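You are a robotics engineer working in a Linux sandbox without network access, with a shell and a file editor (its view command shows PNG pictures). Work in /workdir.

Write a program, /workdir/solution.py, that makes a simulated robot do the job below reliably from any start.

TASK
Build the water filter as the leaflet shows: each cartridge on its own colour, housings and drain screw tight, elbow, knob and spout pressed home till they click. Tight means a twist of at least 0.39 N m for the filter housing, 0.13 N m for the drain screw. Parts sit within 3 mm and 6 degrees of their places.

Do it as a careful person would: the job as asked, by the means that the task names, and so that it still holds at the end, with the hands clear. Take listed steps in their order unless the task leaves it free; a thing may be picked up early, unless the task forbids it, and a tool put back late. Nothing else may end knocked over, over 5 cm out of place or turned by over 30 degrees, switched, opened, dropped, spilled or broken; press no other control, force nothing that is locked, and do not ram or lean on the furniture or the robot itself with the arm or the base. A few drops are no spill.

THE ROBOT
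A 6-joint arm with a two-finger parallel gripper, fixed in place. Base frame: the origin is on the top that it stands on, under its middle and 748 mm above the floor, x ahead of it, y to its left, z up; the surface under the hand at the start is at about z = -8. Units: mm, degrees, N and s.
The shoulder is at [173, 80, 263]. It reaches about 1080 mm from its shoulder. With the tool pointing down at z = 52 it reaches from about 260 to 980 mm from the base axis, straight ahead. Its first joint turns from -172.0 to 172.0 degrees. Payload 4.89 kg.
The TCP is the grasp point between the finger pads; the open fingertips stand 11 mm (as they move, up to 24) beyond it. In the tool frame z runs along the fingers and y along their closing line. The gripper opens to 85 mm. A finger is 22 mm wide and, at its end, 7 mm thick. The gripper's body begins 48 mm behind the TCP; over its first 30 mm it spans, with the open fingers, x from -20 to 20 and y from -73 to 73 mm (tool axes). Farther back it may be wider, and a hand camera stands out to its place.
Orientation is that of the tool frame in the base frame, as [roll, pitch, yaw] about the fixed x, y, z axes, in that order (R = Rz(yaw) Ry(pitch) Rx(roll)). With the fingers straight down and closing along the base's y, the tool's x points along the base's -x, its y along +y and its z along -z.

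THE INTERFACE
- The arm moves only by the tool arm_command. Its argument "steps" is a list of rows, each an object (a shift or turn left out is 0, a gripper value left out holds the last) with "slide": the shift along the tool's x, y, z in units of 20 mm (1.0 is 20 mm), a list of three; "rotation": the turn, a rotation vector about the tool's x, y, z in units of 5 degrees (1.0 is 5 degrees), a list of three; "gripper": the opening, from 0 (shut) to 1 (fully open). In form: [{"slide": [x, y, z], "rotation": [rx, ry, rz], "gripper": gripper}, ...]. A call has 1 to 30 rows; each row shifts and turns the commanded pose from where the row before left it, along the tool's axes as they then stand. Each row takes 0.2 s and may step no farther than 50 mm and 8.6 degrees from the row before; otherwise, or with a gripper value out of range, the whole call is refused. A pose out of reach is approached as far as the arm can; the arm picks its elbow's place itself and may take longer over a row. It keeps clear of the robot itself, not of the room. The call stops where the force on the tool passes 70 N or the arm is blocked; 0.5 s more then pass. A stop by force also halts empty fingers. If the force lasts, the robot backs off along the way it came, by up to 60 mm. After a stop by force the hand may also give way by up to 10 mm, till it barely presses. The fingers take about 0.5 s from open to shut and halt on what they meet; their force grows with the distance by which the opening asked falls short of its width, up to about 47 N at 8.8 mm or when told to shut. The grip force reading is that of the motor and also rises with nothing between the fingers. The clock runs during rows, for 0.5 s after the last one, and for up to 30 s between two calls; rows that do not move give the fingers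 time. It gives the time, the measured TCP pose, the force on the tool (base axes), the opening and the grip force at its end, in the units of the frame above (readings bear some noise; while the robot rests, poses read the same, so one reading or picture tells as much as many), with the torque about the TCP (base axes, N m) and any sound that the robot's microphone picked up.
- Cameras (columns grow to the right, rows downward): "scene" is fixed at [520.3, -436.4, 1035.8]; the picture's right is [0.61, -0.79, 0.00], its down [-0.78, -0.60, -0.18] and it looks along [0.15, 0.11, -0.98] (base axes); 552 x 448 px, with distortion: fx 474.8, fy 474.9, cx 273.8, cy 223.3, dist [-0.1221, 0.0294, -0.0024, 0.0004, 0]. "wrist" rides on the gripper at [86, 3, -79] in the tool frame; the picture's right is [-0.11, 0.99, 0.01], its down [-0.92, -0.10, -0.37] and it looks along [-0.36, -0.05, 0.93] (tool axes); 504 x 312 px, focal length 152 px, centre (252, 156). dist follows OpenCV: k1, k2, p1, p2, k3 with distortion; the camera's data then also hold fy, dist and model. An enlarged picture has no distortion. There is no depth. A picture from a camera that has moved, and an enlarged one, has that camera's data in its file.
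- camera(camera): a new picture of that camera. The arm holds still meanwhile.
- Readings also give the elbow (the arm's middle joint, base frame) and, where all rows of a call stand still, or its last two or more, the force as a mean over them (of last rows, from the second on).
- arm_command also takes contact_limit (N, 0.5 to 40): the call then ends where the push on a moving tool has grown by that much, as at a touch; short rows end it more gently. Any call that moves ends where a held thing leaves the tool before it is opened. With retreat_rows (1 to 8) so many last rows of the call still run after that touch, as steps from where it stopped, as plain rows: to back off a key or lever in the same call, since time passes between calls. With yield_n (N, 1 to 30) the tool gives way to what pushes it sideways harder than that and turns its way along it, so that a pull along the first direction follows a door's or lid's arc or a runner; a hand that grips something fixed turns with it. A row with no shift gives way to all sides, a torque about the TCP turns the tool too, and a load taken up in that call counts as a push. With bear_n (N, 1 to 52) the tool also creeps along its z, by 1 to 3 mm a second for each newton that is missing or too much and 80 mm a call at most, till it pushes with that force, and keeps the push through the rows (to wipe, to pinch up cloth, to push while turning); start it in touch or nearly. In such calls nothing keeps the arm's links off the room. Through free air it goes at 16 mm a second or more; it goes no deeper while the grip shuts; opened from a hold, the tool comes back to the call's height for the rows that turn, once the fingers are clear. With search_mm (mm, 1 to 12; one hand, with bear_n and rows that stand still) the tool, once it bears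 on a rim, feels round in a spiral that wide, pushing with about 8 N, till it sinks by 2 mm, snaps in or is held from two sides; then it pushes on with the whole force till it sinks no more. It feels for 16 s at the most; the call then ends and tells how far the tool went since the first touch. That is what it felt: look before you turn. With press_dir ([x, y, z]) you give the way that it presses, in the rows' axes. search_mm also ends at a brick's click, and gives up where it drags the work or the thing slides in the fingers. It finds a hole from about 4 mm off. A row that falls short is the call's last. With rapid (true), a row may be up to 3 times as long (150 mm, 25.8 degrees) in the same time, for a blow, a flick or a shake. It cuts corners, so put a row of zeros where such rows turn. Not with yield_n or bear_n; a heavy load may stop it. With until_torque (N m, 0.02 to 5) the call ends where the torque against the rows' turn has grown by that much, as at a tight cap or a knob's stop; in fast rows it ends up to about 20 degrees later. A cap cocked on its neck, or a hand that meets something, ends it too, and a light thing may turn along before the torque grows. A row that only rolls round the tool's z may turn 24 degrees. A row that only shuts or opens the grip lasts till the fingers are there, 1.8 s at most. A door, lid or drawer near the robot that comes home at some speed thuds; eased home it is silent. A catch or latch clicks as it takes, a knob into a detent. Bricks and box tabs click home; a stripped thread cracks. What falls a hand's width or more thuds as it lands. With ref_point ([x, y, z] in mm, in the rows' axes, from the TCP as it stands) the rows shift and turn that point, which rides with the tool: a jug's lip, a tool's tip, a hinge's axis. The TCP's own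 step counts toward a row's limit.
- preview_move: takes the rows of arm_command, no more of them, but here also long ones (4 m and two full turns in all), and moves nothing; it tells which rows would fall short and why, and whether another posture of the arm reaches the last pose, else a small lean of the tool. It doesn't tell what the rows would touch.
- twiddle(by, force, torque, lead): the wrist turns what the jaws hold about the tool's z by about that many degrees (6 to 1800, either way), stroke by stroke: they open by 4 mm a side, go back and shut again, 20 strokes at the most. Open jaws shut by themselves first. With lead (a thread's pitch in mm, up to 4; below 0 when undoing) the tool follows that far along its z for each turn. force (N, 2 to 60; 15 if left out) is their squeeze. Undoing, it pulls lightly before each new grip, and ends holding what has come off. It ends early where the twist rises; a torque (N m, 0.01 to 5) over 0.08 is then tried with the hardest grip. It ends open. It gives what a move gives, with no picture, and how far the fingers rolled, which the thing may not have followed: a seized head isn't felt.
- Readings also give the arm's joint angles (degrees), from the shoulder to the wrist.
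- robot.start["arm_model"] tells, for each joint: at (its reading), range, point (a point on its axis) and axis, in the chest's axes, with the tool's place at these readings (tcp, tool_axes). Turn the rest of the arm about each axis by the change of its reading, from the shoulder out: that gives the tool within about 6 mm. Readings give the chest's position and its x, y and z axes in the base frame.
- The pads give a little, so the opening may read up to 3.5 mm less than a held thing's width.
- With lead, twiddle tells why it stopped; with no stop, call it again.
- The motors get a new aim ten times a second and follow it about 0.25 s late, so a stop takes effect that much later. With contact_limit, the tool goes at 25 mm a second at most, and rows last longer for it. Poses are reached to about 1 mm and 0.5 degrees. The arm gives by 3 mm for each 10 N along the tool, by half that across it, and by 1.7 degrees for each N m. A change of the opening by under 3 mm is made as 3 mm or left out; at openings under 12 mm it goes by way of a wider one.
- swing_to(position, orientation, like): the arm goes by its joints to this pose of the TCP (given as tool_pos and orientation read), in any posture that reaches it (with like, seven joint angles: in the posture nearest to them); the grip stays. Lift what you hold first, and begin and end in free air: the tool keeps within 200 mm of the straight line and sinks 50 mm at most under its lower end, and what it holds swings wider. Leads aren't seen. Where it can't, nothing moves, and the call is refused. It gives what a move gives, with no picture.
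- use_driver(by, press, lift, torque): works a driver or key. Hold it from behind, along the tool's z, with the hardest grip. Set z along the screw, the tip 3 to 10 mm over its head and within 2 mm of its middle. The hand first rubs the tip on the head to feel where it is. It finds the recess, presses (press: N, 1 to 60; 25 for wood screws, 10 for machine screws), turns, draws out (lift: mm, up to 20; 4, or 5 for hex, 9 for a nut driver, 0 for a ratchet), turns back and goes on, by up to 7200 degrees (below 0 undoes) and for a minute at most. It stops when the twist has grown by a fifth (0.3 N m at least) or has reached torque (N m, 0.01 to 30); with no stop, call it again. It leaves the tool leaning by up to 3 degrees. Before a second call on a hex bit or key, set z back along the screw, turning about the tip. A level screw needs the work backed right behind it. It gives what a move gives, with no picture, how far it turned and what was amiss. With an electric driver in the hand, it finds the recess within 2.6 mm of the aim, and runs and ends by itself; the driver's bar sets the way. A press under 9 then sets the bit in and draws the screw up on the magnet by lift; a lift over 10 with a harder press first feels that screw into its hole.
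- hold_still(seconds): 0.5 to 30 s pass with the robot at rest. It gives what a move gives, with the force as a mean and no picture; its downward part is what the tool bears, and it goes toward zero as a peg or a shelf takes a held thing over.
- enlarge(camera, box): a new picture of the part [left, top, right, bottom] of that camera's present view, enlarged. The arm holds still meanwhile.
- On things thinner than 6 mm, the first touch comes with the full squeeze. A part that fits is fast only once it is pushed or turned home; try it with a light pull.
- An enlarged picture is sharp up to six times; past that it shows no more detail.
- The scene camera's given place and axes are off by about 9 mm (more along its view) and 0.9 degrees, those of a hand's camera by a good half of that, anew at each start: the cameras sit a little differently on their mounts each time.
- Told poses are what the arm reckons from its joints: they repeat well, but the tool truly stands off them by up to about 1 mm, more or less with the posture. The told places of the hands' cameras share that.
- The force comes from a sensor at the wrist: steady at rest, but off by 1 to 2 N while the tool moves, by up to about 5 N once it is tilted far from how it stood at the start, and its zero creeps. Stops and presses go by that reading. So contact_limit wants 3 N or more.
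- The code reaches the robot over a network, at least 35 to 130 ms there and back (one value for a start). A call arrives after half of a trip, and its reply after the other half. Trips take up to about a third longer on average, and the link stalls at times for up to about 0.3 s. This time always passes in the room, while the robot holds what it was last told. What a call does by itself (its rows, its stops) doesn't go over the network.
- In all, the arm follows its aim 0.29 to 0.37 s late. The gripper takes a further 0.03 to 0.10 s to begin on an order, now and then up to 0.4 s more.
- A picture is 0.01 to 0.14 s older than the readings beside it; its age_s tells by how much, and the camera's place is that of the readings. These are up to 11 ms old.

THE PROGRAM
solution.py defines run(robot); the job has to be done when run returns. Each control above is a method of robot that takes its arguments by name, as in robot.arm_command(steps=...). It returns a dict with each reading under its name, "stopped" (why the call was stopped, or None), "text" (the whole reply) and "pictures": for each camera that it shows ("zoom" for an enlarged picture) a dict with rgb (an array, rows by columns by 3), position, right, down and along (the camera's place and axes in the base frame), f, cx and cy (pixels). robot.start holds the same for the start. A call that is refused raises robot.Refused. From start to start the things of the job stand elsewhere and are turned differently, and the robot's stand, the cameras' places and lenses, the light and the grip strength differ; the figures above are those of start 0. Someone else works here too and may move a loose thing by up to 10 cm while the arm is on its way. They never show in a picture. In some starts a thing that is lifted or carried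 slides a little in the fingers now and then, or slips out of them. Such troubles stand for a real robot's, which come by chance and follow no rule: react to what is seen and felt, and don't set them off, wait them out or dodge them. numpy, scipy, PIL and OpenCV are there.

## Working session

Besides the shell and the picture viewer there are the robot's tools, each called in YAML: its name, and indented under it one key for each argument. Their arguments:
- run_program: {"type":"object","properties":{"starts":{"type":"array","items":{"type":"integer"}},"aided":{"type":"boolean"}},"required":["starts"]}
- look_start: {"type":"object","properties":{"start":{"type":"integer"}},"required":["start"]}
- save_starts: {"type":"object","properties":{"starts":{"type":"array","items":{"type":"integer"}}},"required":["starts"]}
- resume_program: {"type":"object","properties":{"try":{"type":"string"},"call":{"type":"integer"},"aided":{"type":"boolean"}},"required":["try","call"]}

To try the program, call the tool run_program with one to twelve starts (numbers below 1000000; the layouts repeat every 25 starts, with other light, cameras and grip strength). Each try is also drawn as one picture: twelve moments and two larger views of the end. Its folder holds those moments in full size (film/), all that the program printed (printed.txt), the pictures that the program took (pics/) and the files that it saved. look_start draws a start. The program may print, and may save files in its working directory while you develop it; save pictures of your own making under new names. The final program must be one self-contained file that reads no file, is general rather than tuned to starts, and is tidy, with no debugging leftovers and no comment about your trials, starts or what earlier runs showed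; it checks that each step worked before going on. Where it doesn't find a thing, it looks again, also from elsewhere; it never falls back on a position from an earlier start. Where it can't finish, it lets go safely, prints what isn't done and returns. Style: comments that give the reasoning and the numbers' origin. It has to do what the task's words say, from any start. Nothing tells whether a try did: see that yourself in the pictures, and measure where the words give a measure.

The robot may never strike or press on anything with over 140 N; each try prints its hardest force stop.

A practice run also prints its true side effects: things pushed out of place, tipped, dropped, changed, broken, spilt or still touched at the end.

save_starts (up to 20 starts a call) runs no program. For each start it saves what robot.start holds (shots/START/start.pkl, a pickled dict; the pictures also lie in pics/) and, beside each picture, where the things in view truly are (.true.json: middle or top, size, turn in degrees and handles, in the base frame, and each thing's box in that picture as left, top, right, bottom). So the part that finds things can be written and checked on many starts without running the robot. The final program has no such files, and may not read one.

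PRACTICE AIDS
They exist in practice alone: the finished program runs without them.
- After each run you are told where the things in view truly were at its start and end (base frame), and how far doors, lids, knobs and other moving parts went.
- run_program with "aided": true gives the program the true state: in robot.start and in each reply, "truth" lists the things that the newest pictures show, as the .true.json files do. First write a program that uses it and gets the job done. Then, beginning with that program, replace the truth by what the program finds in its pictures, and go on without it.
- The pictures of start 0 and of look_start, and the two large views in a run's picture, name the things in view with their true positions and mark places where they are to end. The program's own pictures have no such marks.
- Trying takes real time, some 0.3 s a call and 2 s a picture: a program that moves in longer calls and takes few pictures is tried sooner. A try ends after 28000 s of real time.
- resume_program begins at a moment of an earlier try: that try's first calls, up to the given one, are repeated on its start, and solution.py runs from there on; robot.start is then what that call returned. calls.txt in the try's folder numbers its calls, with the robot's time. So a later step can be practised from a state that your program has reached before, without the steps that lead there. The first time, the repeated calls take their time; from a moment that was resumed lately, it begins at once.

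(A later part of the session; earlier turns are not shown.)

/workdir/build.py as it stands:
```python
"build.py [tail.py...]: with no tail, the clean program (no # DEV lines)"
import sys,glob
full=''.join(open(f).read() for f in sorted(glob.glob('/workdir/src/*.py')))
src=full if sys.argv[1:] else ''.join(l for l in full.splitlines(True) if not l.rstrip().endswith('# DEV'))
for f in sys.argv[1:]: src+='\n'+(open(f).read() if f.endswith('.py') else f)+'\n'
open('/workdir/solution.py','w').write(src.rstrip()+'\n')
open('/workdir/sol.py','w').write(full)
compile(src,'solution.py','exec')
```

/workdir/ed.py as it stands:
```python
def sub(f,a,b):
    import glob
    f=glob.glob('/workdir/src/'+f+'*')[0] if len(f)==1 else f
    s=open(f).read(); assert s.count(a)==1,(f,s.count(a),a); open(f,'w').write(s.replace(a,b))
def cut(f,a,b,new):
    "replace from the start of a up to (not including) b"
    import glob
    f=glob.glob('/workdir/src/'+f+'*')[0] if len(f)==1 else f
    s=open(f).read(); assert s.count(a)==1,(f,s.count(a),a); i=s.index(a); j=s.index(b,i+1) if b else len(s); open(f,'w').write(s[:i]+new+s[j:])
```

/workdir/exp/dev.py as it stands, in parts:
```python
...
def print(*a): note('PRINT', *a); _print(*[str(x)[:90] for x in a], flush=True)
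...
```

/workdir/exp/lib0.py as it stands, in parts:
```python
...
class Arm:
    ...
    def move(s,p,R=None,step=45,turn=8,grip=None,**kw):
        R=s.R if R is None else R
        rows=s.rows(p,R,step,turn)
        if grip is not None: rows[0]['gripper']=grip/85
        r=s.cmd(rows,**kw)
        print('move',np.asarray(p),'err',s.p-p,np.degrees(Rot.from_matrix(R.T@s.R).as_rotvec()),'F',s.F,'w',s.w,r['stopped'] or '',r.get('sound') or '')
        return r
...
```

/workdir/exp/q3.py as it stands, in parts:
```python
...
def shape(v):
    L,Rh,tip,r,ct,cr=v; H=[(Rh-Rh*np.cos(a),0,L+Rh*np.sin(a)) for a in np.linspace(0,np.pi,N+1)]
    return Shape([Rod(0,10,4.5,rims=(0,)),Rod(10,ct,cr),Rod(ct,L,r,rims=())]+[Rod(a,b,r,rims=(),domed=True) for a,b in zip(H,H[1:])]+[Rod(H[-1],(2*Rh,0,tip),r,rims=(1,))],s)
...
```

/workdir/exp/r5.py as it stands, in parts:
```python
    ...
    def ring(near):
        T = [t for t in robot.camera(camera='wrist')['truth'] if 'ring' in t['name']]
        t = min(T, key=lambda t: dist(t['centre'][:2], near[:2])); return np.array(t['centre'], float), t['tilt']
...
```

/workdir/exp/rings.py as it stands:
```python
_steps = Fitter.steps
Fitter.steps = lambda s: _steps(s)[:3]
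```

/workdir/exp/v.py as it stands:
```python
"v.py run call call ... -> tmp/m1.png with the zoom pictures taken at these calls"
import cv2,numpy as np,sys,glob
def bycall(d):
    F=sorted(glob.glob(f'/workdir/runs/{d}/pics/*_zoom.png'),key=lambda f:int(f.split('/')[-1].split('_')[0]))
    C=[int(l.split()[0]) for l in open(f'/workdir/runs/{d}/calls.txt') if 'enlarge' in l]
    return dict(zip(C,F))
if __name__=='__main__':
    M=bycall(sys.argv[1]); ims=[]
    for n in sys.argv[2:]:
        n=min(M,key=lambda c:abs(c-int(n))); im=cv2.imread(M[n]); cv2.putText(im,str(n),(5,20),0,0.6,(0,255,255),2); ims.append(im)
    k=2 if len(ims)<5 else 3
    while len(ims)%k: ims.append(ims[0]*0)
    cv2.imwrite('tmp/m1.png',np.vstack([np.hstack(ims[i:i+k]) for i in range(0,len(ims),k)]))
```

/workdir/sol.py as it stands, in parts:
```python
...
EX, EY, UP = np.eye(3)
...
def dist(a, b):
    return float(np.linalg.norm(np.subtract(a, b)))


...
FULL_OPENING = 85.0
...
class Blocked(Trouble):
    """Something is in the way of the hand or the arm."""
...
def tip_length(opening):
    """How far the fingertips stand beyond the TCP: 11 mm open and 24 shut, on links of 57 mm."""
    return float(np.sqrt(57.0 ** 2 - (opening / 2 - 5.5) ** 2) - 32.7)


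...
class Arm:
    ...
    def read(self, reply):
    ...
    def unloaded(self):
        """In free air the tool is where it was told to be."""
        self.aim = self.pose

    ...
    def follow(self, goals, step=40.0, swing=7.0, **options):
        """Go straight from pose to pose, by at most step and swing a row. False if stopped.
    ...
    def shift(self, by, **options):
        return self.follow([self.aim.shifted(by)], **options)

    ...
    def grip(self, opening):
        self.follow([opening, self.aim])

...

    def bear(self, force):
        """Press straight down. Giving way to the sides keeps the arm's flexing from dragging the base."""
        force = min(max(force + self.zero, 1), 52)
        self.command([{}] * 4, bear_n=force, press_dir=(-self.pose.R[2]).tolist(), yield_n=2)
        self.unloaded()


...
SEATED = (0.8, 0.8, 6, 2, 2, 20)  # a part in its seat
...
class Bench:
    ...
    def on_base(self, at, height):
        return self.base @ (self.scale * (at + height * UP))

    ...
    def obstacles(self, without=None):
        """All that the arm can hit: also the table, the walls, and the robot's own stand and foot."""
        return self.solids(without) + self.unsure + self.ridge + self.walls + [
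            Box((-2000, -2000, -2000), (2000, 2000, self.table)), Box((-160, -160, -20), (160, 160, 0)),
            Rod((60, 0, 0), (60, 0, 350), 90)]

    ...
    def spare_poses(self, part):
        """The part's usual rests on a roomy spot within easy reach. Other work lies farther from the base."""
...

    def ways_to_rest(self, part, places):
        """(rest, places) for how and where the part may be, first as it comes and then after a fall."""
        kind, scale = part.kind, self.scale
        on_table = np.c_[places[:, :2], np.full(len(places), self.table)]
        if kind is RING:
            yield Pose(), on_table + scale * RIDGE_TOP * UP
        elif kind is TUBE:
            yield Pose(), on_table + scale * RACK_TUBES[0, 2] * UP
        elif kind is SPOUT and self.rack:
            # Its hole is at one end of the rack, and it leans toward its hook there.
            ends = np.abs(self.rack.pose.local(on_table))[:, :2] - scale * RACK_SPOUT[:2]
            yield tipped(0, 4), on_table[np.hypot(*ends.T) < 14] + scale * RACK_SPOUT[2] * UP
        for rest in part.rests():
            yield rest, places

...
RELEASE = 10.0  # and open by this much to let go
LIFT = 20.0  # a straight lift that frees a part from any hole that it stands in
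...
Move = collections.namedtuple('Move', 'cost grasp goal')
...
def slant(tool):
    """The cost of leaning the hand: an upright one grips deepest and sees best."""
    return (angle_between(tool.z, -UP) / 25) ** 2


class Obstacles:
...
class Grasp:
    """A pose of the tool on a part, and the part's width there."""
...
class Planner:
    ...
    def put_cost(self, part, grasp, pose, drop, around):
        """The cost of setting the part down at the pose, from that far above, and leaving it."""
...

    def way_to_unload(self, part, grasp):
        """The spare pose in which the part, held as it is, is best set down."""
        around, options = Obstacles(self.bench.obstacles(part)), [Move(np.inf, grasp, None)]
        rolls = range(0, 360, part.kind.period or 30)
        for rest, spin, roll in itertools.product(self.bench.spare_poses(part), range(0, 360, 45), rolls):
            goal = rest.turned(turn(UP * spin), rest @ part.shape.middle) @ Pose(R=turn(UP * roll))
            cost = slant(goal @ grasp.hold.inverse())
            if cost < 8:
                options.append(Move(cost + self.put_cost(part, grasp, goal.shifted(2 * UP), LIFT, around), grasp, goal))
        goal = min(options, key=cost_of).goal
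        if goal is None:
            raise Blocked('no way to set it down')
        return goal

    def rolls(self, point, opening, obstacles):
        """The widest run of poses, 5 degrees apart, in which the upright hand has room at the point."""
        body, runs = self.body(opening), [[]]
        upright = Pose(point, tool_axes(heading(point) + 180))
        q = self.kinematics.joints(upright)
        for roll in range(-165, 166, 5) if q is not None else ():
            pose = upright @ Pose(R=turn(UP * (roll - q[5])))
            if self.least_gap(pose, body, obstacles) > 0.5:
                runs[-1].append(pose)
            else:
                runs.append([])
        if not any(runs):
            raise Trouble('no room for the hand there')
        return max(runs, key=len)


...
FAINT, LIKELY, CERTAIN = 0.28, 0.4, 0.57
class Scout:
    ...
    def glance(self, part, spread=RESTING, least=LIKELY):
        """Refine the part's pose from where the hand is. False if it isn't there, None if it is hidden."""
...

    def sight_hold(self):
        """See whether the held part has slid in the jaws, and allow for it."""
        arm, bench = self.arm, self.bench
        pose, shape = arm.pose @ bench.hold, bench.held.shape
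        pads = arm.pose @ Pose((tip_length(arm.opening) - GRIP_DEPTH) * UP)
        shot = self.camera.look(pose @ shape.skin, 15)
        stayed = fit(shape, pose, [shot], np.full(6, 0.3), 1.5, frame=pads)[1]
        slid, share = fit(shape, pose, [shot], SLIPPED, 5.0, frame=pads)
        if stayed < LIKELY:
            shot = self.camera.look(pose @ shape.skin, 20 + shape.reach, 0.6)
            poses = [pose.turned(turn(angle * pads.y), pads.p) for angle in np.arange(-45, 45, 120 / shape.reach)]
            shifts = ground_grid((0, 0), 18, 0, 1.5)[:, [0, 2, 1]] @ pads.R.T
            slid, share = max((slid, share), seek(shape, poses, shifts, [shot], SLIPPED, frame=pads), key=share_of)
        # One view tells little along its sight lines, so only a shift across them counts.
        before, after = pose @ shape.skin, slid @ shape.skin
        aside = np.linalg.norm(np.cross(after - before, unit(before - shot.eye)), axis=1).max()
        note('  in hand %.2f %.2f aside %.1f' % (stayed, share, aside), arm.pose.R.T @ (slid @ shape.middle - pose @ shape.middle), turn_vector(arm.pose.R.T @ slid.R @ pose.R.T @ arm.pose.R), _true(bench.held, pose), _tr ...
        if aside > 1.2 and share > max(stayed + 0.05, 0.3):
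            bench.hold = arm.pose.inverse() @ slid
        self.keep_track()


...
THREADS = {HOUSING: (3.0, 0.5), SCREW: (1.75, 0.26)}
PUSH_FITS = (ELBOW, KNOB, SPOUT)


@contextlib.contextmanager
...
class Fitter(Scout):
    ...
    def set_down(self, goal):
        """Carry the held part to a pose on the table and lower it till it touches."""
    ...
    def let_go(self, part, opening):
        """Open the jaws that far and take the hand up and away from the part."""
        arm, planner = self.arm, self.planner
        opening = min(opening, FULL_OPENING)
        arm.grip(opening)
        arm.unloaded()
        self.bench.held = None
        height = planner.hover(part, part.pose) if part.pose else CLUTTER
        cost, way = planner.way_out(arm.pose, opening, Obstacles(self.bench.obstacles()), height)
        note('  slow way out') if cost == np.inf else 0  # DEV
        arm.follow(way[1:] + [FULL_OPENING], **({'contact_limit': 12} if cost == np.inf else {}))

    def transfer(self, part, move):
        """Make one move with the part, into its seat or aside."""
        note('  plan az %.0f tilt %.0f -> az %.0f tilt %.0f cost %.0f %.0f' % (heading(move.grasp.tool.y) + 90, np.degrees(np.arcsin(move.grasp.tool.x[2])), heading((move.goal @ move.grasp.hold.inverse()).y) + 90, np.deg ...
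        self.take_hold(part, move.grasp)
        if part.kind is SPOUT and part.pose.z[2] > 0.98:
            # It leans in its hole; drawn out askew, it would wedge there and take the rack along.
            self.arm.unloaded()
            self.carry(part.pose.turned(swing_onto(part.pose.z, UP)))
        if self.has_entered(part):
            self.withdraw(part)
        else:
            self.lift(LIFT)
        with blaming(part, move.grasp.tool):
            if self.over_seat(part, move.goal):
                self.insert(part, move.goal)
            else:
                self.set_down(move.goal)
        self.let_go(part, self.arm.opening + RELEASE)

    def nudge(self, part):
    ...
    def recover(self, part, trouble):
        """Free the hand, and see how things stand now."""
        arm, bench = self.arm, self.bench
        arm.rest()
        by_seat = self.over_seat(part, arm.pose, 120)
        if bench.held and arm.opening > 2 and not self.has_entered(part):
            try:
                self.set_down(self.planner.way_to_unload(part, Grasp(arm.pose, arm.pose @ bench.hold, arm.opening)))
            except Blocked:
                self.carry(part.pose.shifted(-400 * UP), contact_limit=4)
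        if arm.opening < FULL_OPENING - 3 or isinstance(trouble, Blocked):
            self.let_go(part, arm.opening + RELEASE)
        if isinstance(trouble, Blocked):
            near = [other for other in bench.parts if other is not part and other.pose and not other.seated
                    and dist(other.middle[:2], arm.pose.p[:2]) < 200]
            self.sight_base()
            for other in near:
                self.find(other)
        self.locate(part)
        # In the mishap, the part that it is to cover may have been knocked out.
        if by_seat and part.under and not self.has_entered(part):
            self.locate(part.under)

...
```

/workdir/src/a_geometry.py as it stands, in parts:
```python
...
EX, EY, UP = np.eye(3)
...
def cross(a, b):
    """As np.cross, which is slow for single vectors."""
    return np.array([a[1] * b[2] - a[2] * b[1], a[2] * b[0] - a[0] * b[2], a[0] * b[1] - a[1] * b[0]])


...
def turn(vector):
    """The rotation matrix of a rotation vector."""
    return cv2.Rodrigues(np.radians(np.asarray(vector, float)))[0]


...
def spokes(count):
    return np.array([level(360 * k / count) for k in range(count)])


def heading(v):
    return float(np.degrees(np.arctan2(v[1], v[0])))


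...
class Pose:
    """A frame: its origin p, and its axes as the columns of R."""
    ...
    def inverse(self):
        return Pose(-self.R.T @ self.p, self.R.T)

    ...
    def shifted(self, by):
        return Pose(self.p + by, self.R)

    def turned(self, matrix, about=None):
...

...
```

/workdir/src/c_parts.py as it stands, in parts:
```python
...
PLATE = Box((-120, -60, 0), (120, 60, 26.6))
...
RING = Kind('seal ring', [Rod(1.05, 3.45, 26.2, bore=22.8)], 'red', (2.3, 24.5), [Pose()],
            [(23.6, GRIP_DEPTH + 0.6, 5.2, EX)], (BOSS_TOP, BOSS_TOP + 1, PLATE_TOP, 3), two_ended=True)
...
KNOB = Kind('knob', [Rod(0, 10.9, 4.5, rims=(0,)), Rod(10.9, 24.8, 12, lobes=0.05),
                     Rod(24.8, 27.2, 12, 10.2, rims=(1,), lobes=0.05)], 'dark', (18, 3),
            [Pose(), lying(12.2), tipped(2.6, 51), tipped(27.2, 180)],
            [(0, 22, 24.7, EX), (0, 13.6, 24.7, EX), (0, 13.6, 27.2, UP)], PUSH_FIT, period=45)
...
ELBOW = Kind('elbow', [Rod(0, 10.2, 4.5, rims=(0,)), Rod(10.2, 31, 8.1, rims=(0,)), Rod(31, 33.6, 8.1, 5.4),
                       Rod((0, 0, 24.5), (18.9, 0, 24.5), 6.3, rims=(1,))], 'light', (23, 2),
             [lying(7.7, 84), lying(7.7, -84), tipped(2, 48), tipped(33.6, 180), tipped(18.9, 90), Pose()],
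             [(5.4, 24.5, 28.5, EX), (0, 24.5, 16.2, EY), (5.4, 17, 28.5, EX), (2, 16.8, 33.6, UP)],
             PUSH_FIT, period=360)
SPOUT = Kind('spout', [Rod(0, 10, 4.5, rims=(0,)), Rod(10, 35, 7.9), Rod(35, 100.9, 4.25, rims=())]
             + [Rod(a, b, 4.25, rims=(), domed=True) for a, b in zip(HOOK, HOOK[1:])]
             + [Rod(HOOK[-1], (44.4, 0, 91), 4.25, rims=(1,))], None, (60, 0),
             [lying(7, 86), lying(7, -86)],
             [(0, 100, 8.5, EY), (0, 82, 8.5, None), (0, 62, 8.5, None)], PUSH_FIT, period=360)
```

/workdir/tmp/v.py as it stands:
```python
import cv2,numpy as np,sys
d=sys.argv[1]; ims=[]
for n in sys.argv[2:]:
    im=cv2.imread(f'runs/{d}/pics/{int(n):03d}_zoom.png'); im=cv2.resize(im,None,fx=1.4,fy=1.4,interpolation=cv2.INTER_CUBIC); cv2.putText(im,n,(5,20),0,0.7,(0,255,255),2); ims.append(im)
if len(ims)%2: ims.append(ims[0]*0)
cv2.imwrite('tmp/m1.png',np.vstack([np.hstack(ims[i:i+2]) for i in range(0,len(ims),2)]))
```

```bash
cd /workdir && cp -r src tmp/src_063 && python3 - <<'E'
from ed import *
cut('g',"    def way_to_unload(self, part, grasp):","    def rolls(self",'''    def way_to_unload(self, part, goals, opening):
        """That of the goals at which the held part is best set down, with the jaws opening that far."""
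        grasp = Grasp(self.arm.pose, self.arm.pose @ self.bench.hold, opening - RELEASE)
        around, options = Obstacles(self.bench.obstacles(part)), [Move(np.inf, grasp, None)]
        for goal in goals:
            cost = slant(goal @ grasp.hold.inverse())
            if cost < 8:
                options.append(Move(cost + self.put_cost(part, grasp, goal.shifted(2 * UP), LIFT, around), grasp, goal))
        goal = min(options, key=cost_of).goal
        if goal is None:
            raise Blocked('no way to set it down')
        return goal

''')
sub('f',"""    def ways_to_rest(self, part, places):""",'''    def unloading_poses(self, part):
        """The same at every heading, and rolled every way."""
        rolls = range(0, 360, part.kind.period or 30)
        return [rest.turned(turn(UP * spin), rest @ part.shape.middle) @ Pose(R=turn(UP * roll))
                for rest, spin, roll in itertools.product(self.spare_poses(part), range(0, 360, 45), rolls)]

    def wiping_poses(self, ring):
        """Poses in which the ring lies 4 mm from a side of the plate, the side that it is pinched by turned away."""
        for side, along in itertools.product(spokes(4), np.linspace(-0.7, 0.7, 5)):
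            edge, out = self.on_base((side + along * cross(UP, side)) * PLATE.half, 2), self.base.R @ side
            yield Pose(edge + (ring.shape.reach + 4) * out, turn(UP * heading(out)))

    def ways_to_rest(self, part, places):''')
sub('i',"""    def transfer(self, part, move):""",'''    def release(self, part):
        """Let go of the part. A ring may wedge on the inner pad's corners; then it is wiped off against the base."""
        arm, bench = self.arm, self.bench
        pinched, width = bench.held and part.kind is RING, arm.opening
        self.let_go(part, width + RELEASE)
        for _ in range(4):
            if not (pinched and self.clings(part, width)):
                return
            print(f'{part.kind.name}: it clings to the finger')
            arm.grip(0)
            bench.held = part
            self.set_down(self.planner.way_to_unload(part, bench.wiping_poses(part), WIPE))
            self.let_go(part, WIPE)

    def transfer(self, part, move):''')
sub('i',"""                self.set_down(move.goal)
        self.let_go(part, self.arm.opening + RELEASE)
""","""                self.set_down(move.goal)
        self.release(part)
""")
sub('i',"""self.planner.way_to_unload(part, Grasp(arm.pose, arm.pose @ bench.hold, arm.opening)))""","""self.planner.way_to_unload(part, bench.unloading_poses(part), arm.opening + RELEASE))""")
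sub('i',"""isinstance(trouble, Blocked):
            self.let_go(part, arm.opening + RELEASE)
""","""isinstance(trouble, Blocked):
            self.release(part)
""")
sub('i',"""PUSH_FITS = (ELBOW, KNOB, SPOUT)
""","""PUSH_FITS = (ELBOW, KNOB, SPOUT)
WIPE = 40.0  # at this opening, the inner finger is a third of the way across a ring that it pinched
""")
sub('h',"""    def sight_hold(self):""",'''    def clings(self, ring, width):
        """Whether the ring, last pinched with the jaws that wide, has gone along with the inner finger."""
        arm, hold, left_at = self.arm, self.bench.hold, ring.pose
        stroke = (0, np.sign(hold.p[1]) * (arm.opening - width) / 2, tip_length(arm.opening) - tip_length(width))
        ring.pose = arm.pose @ hold.shifted(stroke)
        seen, ring.pose = self.glance(ring, SEATED, CERTAIN), left_at
        return seen

    def sight_hold(self):''')
E
grep -n "self.reach" src/a_geometry.py src/d_vision.py src/c_parts.py; grep -n "def spokes" -A3 src/a_geometry.py; grep -n "def shifted" -A2 src/a_geometry.py; python3 build.py && python3 exp/lint.py; python3 build.py exp/dev.py exp/rings.py
```

```text
src/a_geometry.py:142:        self.reach = float(np.hypot(self.length / 2, self.radii.max()))
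src/a_geometry.py:221:        self.middle, self.reach = self.pose.p, float(np.linalg.norm(self.half))
src/a_geometry.py:256:        self.reach = float(np.linalg.norm(self.skin - self.middle, axis=1).max())
65:def spokes(count):
66-    return np.array([level(360 * k / count) for k in range(count)])
67-
68-
110:    def shifted(self, by):
111-        return Pose(self.p + by, self.R)
112-
unused in red_scores {'_solids'}
unused def run
never read {'_'} undefined set()
attrs never read set()
long [] trailing [] 2580
```

run_program:
  starts: [306,303]
  aided: true

```text
start 306: the program ran to its end; ended at 290 s after 265 calls; force stops 0; side effects: none; picture: runs/064_start306/film.png
truly, at the start (base frame, mm): filter base middle [659.0, -181.0, 18.0], turned -36.0 degrees; seal ring middle [554.0, -277.0, 8.0], turned 165.0 degrees; core tube middle [868.0, -564.0, 54.0], turned 113.0 degrees; sediment cartridge middle [539.0, -383.0, 41.0], turned 67.0 degrees; seal ring middle [636.0, -328.0, 8.0], turned 160.0 degrees; core tube middle [909.0, -503.0, 54.0], turned -80.0 degrees; carbon cartridge middle [662.0, 108.0, 41.0], turned -113.0 degrees; seal ring middle [717.0, -373.0, 8.0], turned 144.0 degrees; core tube middle [949.0, -442.0, 54.0], turned -14.0 degrees; resin cartridge middle [558.0, 30.0, 42.0], turned -56.0 degrees; filter housing middle [380.0, -102.0, 23.0], turned -66.0 degrees; filter housing middle [501.0, -65.0, 23.0], turned 50.0 degrees; filter housing middle [737.0, -48.0, 23.0], turned 128.0 degrees; inlet elbow middle [823.0, -159.0, 2.0], turned -13.0 degrees; drain screw middle [456.0, -274.0, 7.0], turned -13.0 degrees; flow knob middle [770.0, -452.0, 7.0], turned -124.0 degrees
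truly, at the end (base frame, mm): 
seal ring: it clings to the finger
seal ring: it clings to the finger
seal ring: it clings to the finger
seal ring: it clings to the finger
seal ring: it is nowhere to be seen
Not fitted: core tube, core tube, core tube, spout, orange cartridge, black cartridge, whi

start 303: the program ran to its end; ended at 204 s after 189 calls; force stops 0; side effects: none; picture: runs/064_start303/film.png
truly, at the start (base frame, mm): filter base middle [689.0, -191.0, 23.0], turned 125.0 degrees; seal ring middle [476.0, -231.0, 12.0], turned 140.0 degrees; core tube middle [687.0, -531.0, 58.0], turned -8.0 degrees; sediment cartridge middle [440.0, -337.0, 46.0], turned -135.0 degrees; seal ring middle [522.0, -311.0, 12.0], turned -49.0 degrees; core tube middle [750.0, -491.0, 58.0], turned 141.0 degrees; carbon cartridge middle [560.0, 8.0, 46.0], turned -53.0 degrees; seal ring middle [567.0, -384.0, 12.0], turned -63.0 degrees; core tube middle [813.0, -452.0, 58.0], turned -99.0 degrees; resin cartridge middle [587.0, 64.0, 46.0], turned 154.0 degrees; filter housing middle [333.0, -313.0, 27.0], turned -4.0 degrees; filter housing middle [418.0, -120.0, 27.0], turned -51.0 degrees; filter housing middle [453.0, 90.0, 27.0], turned -30.0 degrees; inlet elbow middle [899.0, -516.0, 6.0], turned 58.0 degrees; drain screw middle [510.0, -438.0, 11.0], turned -41.0 degrees; flow knob middle [844.0, -521.0, 13.0], turned 141.0 degrees
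truly, at the end (base frame, mm): filter base middle [688.0, -191.0, 23.0], turned 125.0 degrees; seal ring middle [717.0, -282.0, 32.0], turned 172.0 degrees; core tube middle [687.0, -531.0, 58.0], turned -8.0 degrees; sediment cartridge middle [440.0, -337.0, 46.0], turned -135.0 degrees; seal ring middle [666.0, -207.0, 32.0], turned -6.0 degrees; core tube middle [750.0, -491.0, 58.0], turned 141.0 degrees; carbon cartridge middle [560.0, 8.0, 46.0], turned -53.0 degrees; seal ring middle [614.0, -133.0, 32.0], turned -32.0 degrees; core tube middle [813.0, -452.0, 58.0], turned -99.0 degrees; resin cartridge middle [587.0, 64.0, 46.0], turned 154.0 degrees; filter housing middle [333.0, -313.0, 27.0], turned -4.0 degrees; filter housing middle [418.0, -120.0, 27.0], turned -51.0 degrees; filter housing middle [453.0, 90.0, 27.0], turned -30.0 degrees; inlet elbow middle [899.0, -516.0, 6.0], turned 58.0 degrees; drain screw middle [510.0, -438.0, 11.0], turned -41.0 degrees; flow knob middle [844.0, -521.0, 13.0], turned 141.0 degrees
Not fitted: core tube, core tube, core tube, spout, orange cartridge, black cartridge, whi
```

```bash
cd /workdir && awk '/PART 0/,/PART 1/' runs/064_start306/notes.txt | grep -v tried | cut -c1-170; awk '$2>80 && $2<165' runs/064_start306/calls.txt | grep -v preview | awk '{printf "%s:%s:%s ", $1,int($2),substr($4,1,1)} END{print ""}'
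```

```text
34 #74 PART 0 seal ring 76.0
34 #74   plan az 150 tilt 0 -> az 150 tilt 0 cost 6 12 [ 748.4 -210.5   44.5]
68 #77   match seal ring 1 0.95 [0.1 0.4 0.1] 0.1 TRUE[-0.6 -1.1 -1.2] tilt 0
77 #81   gripped 5.7 6.1 [ 0.  -0.1  0.3] 65.5
77 #82   match seal ring 1 0.93 [-0.6  1.3  0.2] 0.6 TRUE[ 0.1 -0.4 -0.3] tilt 1
78 #83   weight 0.2 0.01
82 #86   in hand 0.84 0.71 aside 1.1 [-0.3  0.1  1.1] [-0.9 -2.7 -0.1] TRUE[ 0.1 -0.8 -1.1] tilt 1 TRUE[-0.1 -0.7 -0.1] tilt 1
82 #87   base 0.85 [ 0.3 -0.2  0. ] 0.02 [ 659.6 -181.4   -6.2]
82 #88   guide 0.83 [-0.2  0.2  0. ]
85 #91   over [ 0.3 -0.   1.8] 0.3
86 #92   down [ 0.4 -0.  -0.9] [-0.3  0.   0.9] stopped in row 3: the force on the tool 
90 #95   match seal ring 1 0.85 [0.8 0.1 0. ] 0.4 TRUE[ 0.3 -0.1 -1. ] tilt 1
90 #95 PRINT seal ring: it clings to the finger
95 #99   in hand 0.90 0.91 aside 0.6 [ 0.  -0.3 -0.8] [-0.5  0.4 -0.1] TRUE[-0.4 -0.3  0. ] tilt 1 TRUE[-0.2 -0.1 -0.8] tilt 1
102 #103   match seal ring 1 0.84 [ 0.3  0.2 -0.1] 1.1 TRUE[ 0.  -0.7 -0.3] tilt 1
102 #103 PRINT seal ring: it clings to the finger
106 #107   in hand 0.91 0.91 aside 1.4 [-0.3  0.2 -1. ] [-1.2  0.4  0.1] TRUE[ 0.1 -0.9 -0.2] tilt 1 TRUE[-0.2 -0.9 -1.2] tilt 1
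113 #111   match seal ring 1 0.82 [ 0.3 -0.1 -0.6] 0.4 TRUE[ 0.4 -0.  -0.7] tilt 0
113 #111 PRINT seal ring: it clings to the finger
116 #115   in hand 0.91 0.91 aside 0.9 [-0.2  0.1 -0.5] [-0.8  0.4  0.1] TRUE[-0.2 -1.2 -0.7] tilt 1 TRUE[-0.5 -1.1 -1.2] tilt 1
123 #119   match seal ring 1 0.82 [ 0.4 -0.2 -0.5] 0.2 TRUE[-0.4 -0.9 -1.1] tilt 0
123 #119 PRINT seal ring: it clings to the finger
127 #123   in hand 0.92 0.92 aside 0.4 [-0.4 -0.1  0.1] [-0.1  0.3  0.1] TRUE[ 0.6 -0.5 -0.5] tilt 1 TRUE[ 0.3 -0.2 -0.5] tilt 1
138 #132   match seal ring 2 0.12 [-1.8 -1.1  0.2] 3.4 TRUE[ 40.4 -64.3   8.9] tilt 0
174 #187 PRINT seal ring: it is nowhere to be seen
200 #190     HEARD thud
202 #194   rival 0.12 0.22 [-15.2   5.1  -2.7]
202 #194   propped 0.22 0.98 [-12.1   5.6  -1. ]
202 #194   match seal ring 2 0.98 [-26.8  10.   -2.8] 0.2 TRUE[-0.7 -0.3 -0.1] tilt 0
202 #194   sits [-216.  -141.2  -51.1] lean 0.4 yaw 0.0
202 #194   plan az 135 tilt 0 -> az 150 tilt 0 cost 20 25 [ 748.5 -210.6   44.5]
207 #197   match seal ring 1 0.97 [-0.3 -0.3  0.3] 0.2 TRUE[-0.4 -0.  -0.4] tilt 0
217 #202   gripped 5.9 6.1 [-0.2  0.3  1.9] 66.3
217 #203   match seal ring 1 0.94 [0.  0.2 0.1] 0.6 
219 #204   weight 0.7 0.05
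223 #207   in hand 0.84 0.84 aside 0.3 [ 0.1  0.  -0.6] [ 0.   0.2 -0. ]  
223 #208   base 0.85 [6.6 5.7 0. ] 2.74 [ 666.  -175.5   -6.2]
223 #209   guide 0.82 [-0.   0.1  0. ]
226 #212   over [ 0.1 -0.3  2.1] 0.5
227 #213   down [ 0.2 -0.5 -0.5] [-0.4  0.3  1. ] stopped in row 4: the force on the tool 
231 #216   match seal ring 1 0.19 [ 0.4  0.2 -2.2] 2.4 
231 #217   match seal ring 1 0.90 [-1.  -0.1 -0.2] 2.8 
231 #217   sits [ -0.7  -0.7 -19.5] lean 2.8 yaw 0.0
231 #217   sits [ -0.7  -0.7 -19.5] lean 2.8 yaw 0.0
231 #217   proud -0.2
231 #217 PART 1 seal ring 0.0
85:81:a 86:82:e 87:82:e 88:82:e 89:83:a 90:83:a 91:84:a 92:86:a 93:87:a 94:89:a 95:89:e 96:91:a 98:95:a 99:95:e 100:98:a 101:99:a 102:102:a 103:102:e 104:104:a 106:105:a 107:105:e 108:108:a 109:110:a 110:112:a 111:112:e 112:114:a 114:116:a 115:116:e 116:119:a 117:120:a 118:123:a 119:123:e 120:125:a 122:127:a 123:127:e 124:130:a 125:131:a 126:134:a 128:135:a 129:135:e 131:137:a 132:137:e 134:141:a 135:141:e 136:141:e 138:144:a 139:144:e 141:147:a 142:147:e 143:147:e 145:162:a 146:162:e 147:162:e 148:163:e 149:163:e 150:163:e 151:163:e 152:163:e 153:163:e 154:163:e 
```

```bash
cd /workdir && python3 exp/v.py 064_start306 95 99 103 107 && python3 -c "
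import cv2,numpy as np
im=cv2.imread('tmp/m1.png'); im=(255*(im/255.)**0.6).astype('u1'); cv2.imwrite('tmp/m1.png',cv2.resize(im,None,fx=1.4,fy=1.4,interpolation=cv2.INTER_CUBIC))"; ls exp
```

```text
b1.py
c1.py
c2.py
c3.py
c4.py
data.py
dev.py
drop.py
drop2.py
e1.py
e10.py
e11.py
e12.py
e13.py
e2.py
e3.py
e30.py
e31.py
e33.py
e4.py
e5.py
e6.py
e7.py
e8.py
e9.py
lf.py
lib0.py
lib1.py
lint.py
m1.py
m2.py
m3.py
m4.py
mc.py
n1.py
n2.py
n3.py
pv.py
pv2.py
pv3.py
q1.py
q2.py
q3.py
q4.py
r1.py
r2.py
r3.py
r4.py
r5.py
r6.py
r7.py
r8.py
rg.py
rg2.py
rg3.py
rings.py
rp.py
s1.py
s2.py
show.sh
sp1.py
sp2.py
t1.py
t10.py
t2.py
t3.py
t4.py
t5.py
t6.py
t7.py
t8.py
t9.py
top.py
v.py
v0.py
w1.py
w2.py
w3.py
w4.py
w5.py
```

View /workdir/tmp/m1.png

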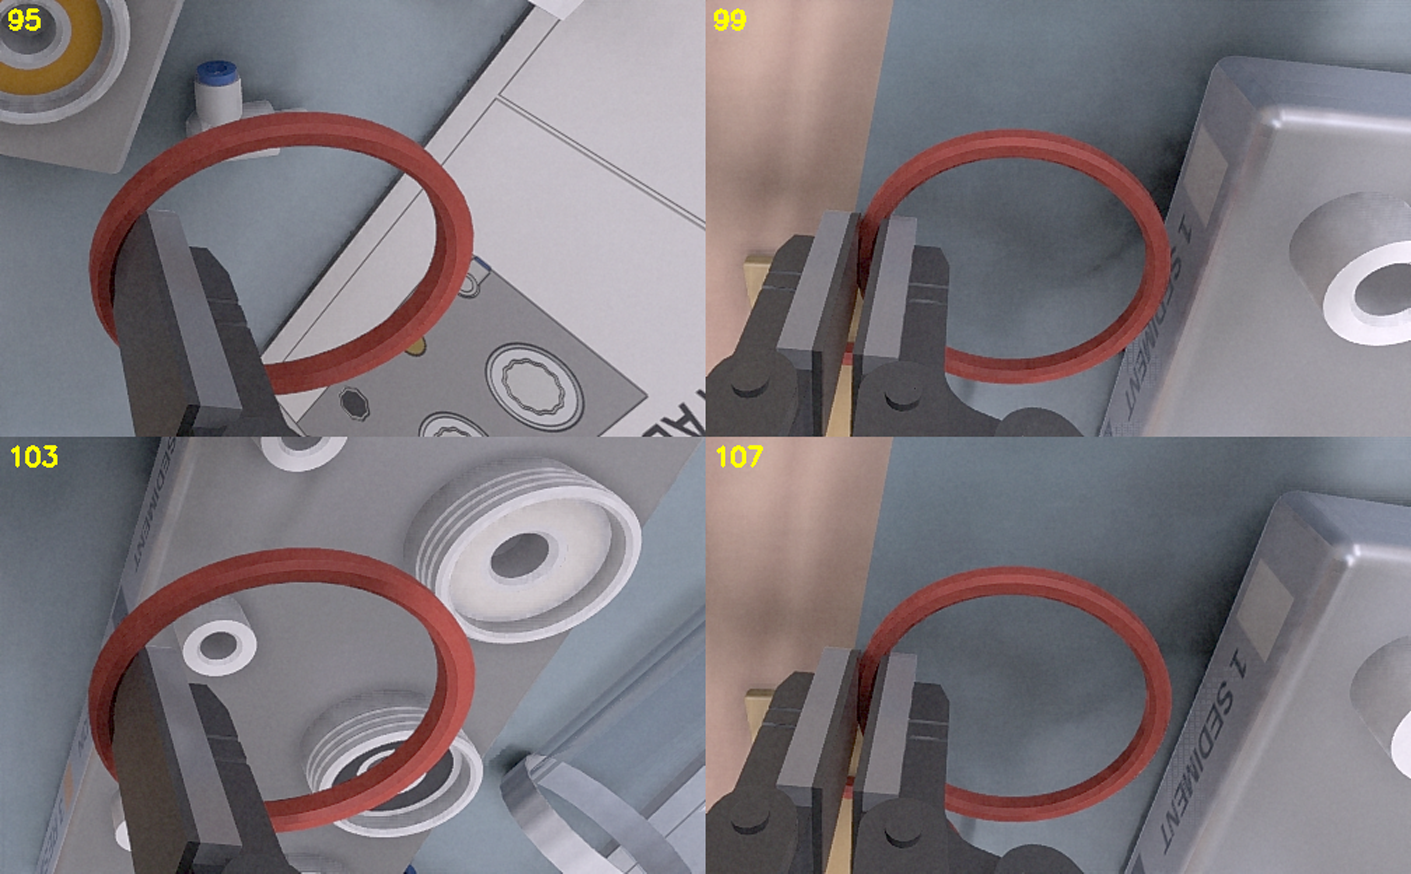

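```bash
cd /workdir; cat > exp/probe_head.py <<'E'
import numpy as np
def state(robot, tag, r):
    T = [t for t in robot.camera(camera='wrist')['truth'] if t['name'] == 'seal ring']
    p = np.array(r['tool_pos'])
    t = min(T, key=lambda t: np.linalg.norm(np.array(t['centre']) - p)) if T else None
    print(tag, round(r['time']), np.round(p, 1), np.round(r['contact_force'], 0), r['grip_width'], t and (np.round(np.array(t['centre']) - p, 1), t['tilt'], t['yaw']), r.get('heard') or '', (r['stopped'] or '')[:20])
E
cat exp/probe_head.py - > solution.py <<'E'
def run(robot):
    r = robot.arm_command(steps=[{'slide': [0, -1, 0]}, {'gripper': 0.2}, {}]); state(robot, 'open', r)
    for k in range(14):
        state(robot, 'wait', robot.hold_still(seconds=12))
E
```

```text
(no output)
```

resume_program:
  try: "064_start306"
  call: 98
  aided: true

```text
start 306: the program ran to its end; ended at 273 s after 30 calls; force stops 0; side effects: the hand isn't clear of wf plug; picture: runs/065_start306/film.png
truly, at the start (base frame, mm): filter base middle [659.0, -181.0, 18.0], turned -36.0 degrees; seal ring middle [554.0, -277.0, 8.0], turned 165.0 degrees; core tube middle [868.0, -564.0, 54.0], turned 113.0 degrees; sediment cartridge middle [539.0, -383.0, 41.0], turned 67.0 degrees; seal ring middle [636.0, -328.0, 8.0], turned 160.0 degrees; core tube middle [909.0, -503.0, 54.0], turned -80.0 degrees; carbon cartridge middle [662.0, 108.0, 41.0], turned -113.0 degrees; seal ring middle [717.0, -373.0, 8.0], turned 144.0 degrees; core tube middle [949.0, -442.0, 54.0], turned -14.0 degrees; resin cartridge middle [558.0, 30.0, 42.0], turned -56.0 degrees; filter housing middle [380.0, -102.0, 23.0], turned -66.0 degrees; filter housing middle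 [501.0, -65.0, 23.0], turned 50.0 degrees; filter housing middle [737.0, -48.0, 23.0], turned 128.0 degrees; inlet elbow middle [823.0, -159.0, 2.0], turned -13.0 degrees; drain screw middle [456.0, -274.0, 7.0], turned -13.0 degrees; flow knob middle [770.0, -452.0, 7.0], turned -124.0 degrees
truly, at the end (base frame, mm): filter base middle [660.0, -181.0, 18.0], turned -35.0 degrees; seal ring middle [554.0, -277.0, 8.0], turned 165.0 degrees; core tube middle [868.0, -564.0, 54.0], turned 113.0 degrees; sediment cartridge middle [539.0, -383.0, 41.0], turned 67.0 degrees; seal ring middle [510.0, -224.0, 2.0], turned 156.0 degrees; core tube middle [909.0, -503.0, 54.0], turned -80.0 degrees; seal ring middle [717.0, -373.0, 8.0], turned 144.0 degrees; core tube middle [949.0, -442.0, 54.0], turned -14.0 degrees; resin cartridge middle [558.0, 30.0, 42.0], turned -56.0 degrees; filter housing middle [380.0, -102.0, 23.0], turned -66.0 degrees; filter housing middle [501.0, -65.0, 23.0], turned 50.0 degrees; filter housing middle [737.0, -48.0, 23.0], turned 128.0 degrees; inlet elbow middle [823.0, -159.0, 2.0], turned -13.0 degrees; drain screw middle [456.0, -274.0, 7.0], turned -13.0 degrees; flow knob middle [770.0, -452.0, 7.0], turned -124.0 degrees; filter spout middle [983.0, -352.0, 74.0], turned 101.0 degrees
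open 97 [ 490.2 -249.8   41.2] [ 0.  1. -0.] 16.7 (array([ 19.8,  27.8, -23.2]), 1, 156.0)  
wait 109 [ 490.2 -249.8   41.2] [-0.  0.  0.] 16.7 (array([ 19.8,  27.8, -23.2]), 1, 156.0)  
wait 122 [ 490.2 -249.8   41.2] [ 0.  1. -0.] 16.7 (array([ 19.8,  27.8, -23.2]), 0, 156.0)  
wait 135 [ 490.2 -249.8   41.2] [-0.  1. -0.] 16.7 (array([ 19.8,  27.8, -23.2]), 0, 156.0)  
wait 147 [ 490.2 -249.8   41.2] [0. 1. 0.] 16.7 (array([ 19.8,  26.8, -23.2]), 0, 154.0)  
wait 160 [ 490.2 -249.8   41.2] [ 0.  1. -0.] 16.7 (array([ 19.8,  26.8, -23.2]), 1, 154.0)  
wait 172 [ 490.2 -249.8   41.2] [-0.  1.  0.] 16.7 (array([ 19.8,  26.8, -23.2]), 1, 154.0)  
wait 185 [ 490.2 -249.8   41.2] [ 0.  1. -0.] 16.7 (array([ 19.8,  26.8, -23.2]), 1, 154.0)  
wait 198 [ 490.2 -249.8   41.2] [-0.  1.  0.] 16.7 (array([ 19.8,  25.8, -39.2]), 13, 156.0)  
wait 210 [ 490.2 -249.8   41.2] [-0.  1.  0.] 16.7 (array([ 19.8,  25.8, -39.2]), 13, 156.0)  
wait 223 [ 490.2 -249.8   41.2] [-0.  1.  0.] 16.7 (array([ 19.8,  25.8, -39.2]), 13, 156.0)  
wait 235 [ 490.2 -249.8   41.2] [-0.  1.  0.] 16.7 (array([ 19.8,  25.8, -39.2]), 13, 156.0)  
wait 248 [ 490.2 -249.8   41.2] [-0.  1.  0.] 16.7 (array([ 19.8,  25.8, -39.2]), 13, 156.0)  
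wait 261 [ 490.2 -249.8   41.2] [0. 1. 0.] 16.7 (array([ 19.8,  25.8, -39.2]), 13, 156.0)  
wait 273 [ 490.2 -249.8   41.2] [-0.  1.  0.] 16.7 (array([ 19.8,  25.8, -39.2]), 13, 156.0)
```

```bash
cd /workdir && cp tmp/src_063/*.py src/ && python3 - <<'E'
from ed import *
sub('i','''        opening = min(opening, FULL_OPENING)
        arm.grip(opening)
        arm.unloaded()
        self.bench.held = None
''','''        held, width = self.bench.held, arm.opening
        arm.grip(min(opening, FULL_OPENING))
        arm.unloaded()
        self.bench.held = None
        if held and held.kind is RING:
            self.shed(held, (arm.opening - width) / 2)
''')
sub('i',"""    def transfer(self, part, move):""",'''    def shed(self, ring, stroke):
        """See that the ring has left the jaws, each of which has just opened by that stroke.

        The pinch may have wedged it on the inner pad's corners, so firmly that wiping it off would
        push the base away. It creeps off them in a minute or two, and is kept over its place till then.
        """
        arm, hold = self.arm, self.bench.hold
        stroke = stroke * np.sign(hold.p[1]) * EY
        # From this high, a ring that has come along is told from one that has stayed.
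        arm.shift(8 * UP)
        over, hold = arm.aim @ Pose(-stroke), hold.shifted(stroke)
        for _ in range(40):
            hold = self.clinging(ring, hold)
            if not hold:
                break
            arm.follow([over])
            arm.wait(10)

    def transfer(self, part, move):''')
sub('h',"""    def sight_hold(self):""",'''    def clinging(self, ring, hold):
        """The ring's pose in the tool frame, if it is seen about at that one; else None."""
        left_at, ring.pose = ring.pose, self.arm.pose @ hold
        seen = self.glance(ring, (1, 1, 1, 2, 2, 1), CERTAIN) and self.arm.pose.inverse() @ ring.pose
        ring.pose = left_at
        return seen if seen and dist(seen.p, hold.p) < 3.5 else None

    def sight_hold(self):''')
sub('b',"""    def bear(self, force):""",'''    def wait(self, seconds):
        self.read(self.robot.hold_still(seconds=seconds))

    def bear(self, force):''')
E
python3 build.py && python3 exp/lint.py; python3 build.py exp/dev.py exp/rings.py
```

```text
unused in red_scores {'_solids'}
unused def run
never read {'_'} undefined set()
attrs never read set()
long [] trailing [] 2576
```

run_program:
  starts: [306]
  aided: true

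```text
start 306: the program ran to its end; ended at 424 s after 301 calls; force stops 0; side effects: none; picture: runs/066_start306/film.png
truly, at the start (base frame, mm): filter base middle [659.0, -181.0, 18.0], turned -36.0 degrees; seal ring middle [554.0, -277.0, 8.0], turned 165.0 degrees; core tube middle [868.0, -564.0, 54.0], turned 113.0 degrees; sediment cartridge middle [539.0, -383.0, 41.0], turned 67.0 degrees; seal ring middle [636.0, -328.0, 8.0], turned 160.0 degrees; core tube middle [909.0, -503.0, 54.0], turned -80.0 degrees; carbon cartridge middle [662.0, 108.0, 41.0], turned -113.0 degrees; seal ring middle [717.0, -373.0, 8.0], turned 144.0 degrees; core tube middle [949.0, -442.0, 54.0], turned -14.0 degrees; resin cartridge middle [558.0, 30.0, 42.0], turned -56.0 degrees; filter housing middle [380.0, -102.0, 23.0], turned -66.0 degrees; filter housing middle [501.0, -65.0, 23.0], turned 50.0 degrees; filter housing middle [737.0, -48.0, 23.0], turned 128.0 degrees; inlet elbow middle [823.0, -159.0, 2.0], turned -13.0 degrees; drain screw middle [456.0, -274.0, 7.0], turned -13.0 degrees; flow knob middle [770.0, -452.0, 7.0], turned -124.0 degrees
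truly, at the end (base frame, mm): filter base middle [659.0, -182.0, 18.0], turned -36.0 degrees; seal ring middle [602.0, -107.0, 27.0], turned 180.0 degrees; core tube middle [868.0, -564.0, 54.0], turned 113.0 degrees; sediment cartridge middle [539.0, -383.0, 41.0], turned 67.0 degrees; seal ring middle [747.0, -212.0, 27.0], turned 161.0 degrees; core tube middle [909.0, -503.0, 54.0], turned -80.0 degrees; carbon cartridge middle [662.0, 108.0, 41.0], turned -113.0 degrees; seal ring middle [675.0, -161.0, 27.0], turned 144.0 degrees; core tube middle [949.0, -442.0, 54.0], turned -14.0 degrees; resin cartridge middle [558.0, 30.0, 42.0], turned -56.0 degrees; filter housing middle [380.0, -102.0, 23.0], turned -66.0 degrees; filter housing middle [501.0, -65.0, 23.0], turned 50.0 degrees; filter housing middle [737.0, -48.0, 23.0], turned 128.0 degrees; inlet elbow middle [823.0, -159.0, 2.0], turned -13.0 degrees; drain screw middle [456.0, -274.0, 7.0], turned -13.0 degrees; flow knob middle [770.0, -452.0, 7.0], turned -124.0 degrees
seal ring: the jaws missed it
Not fitted: core tube, core tube, core tube, spout, orange cartridge, black cartridge, whi
```

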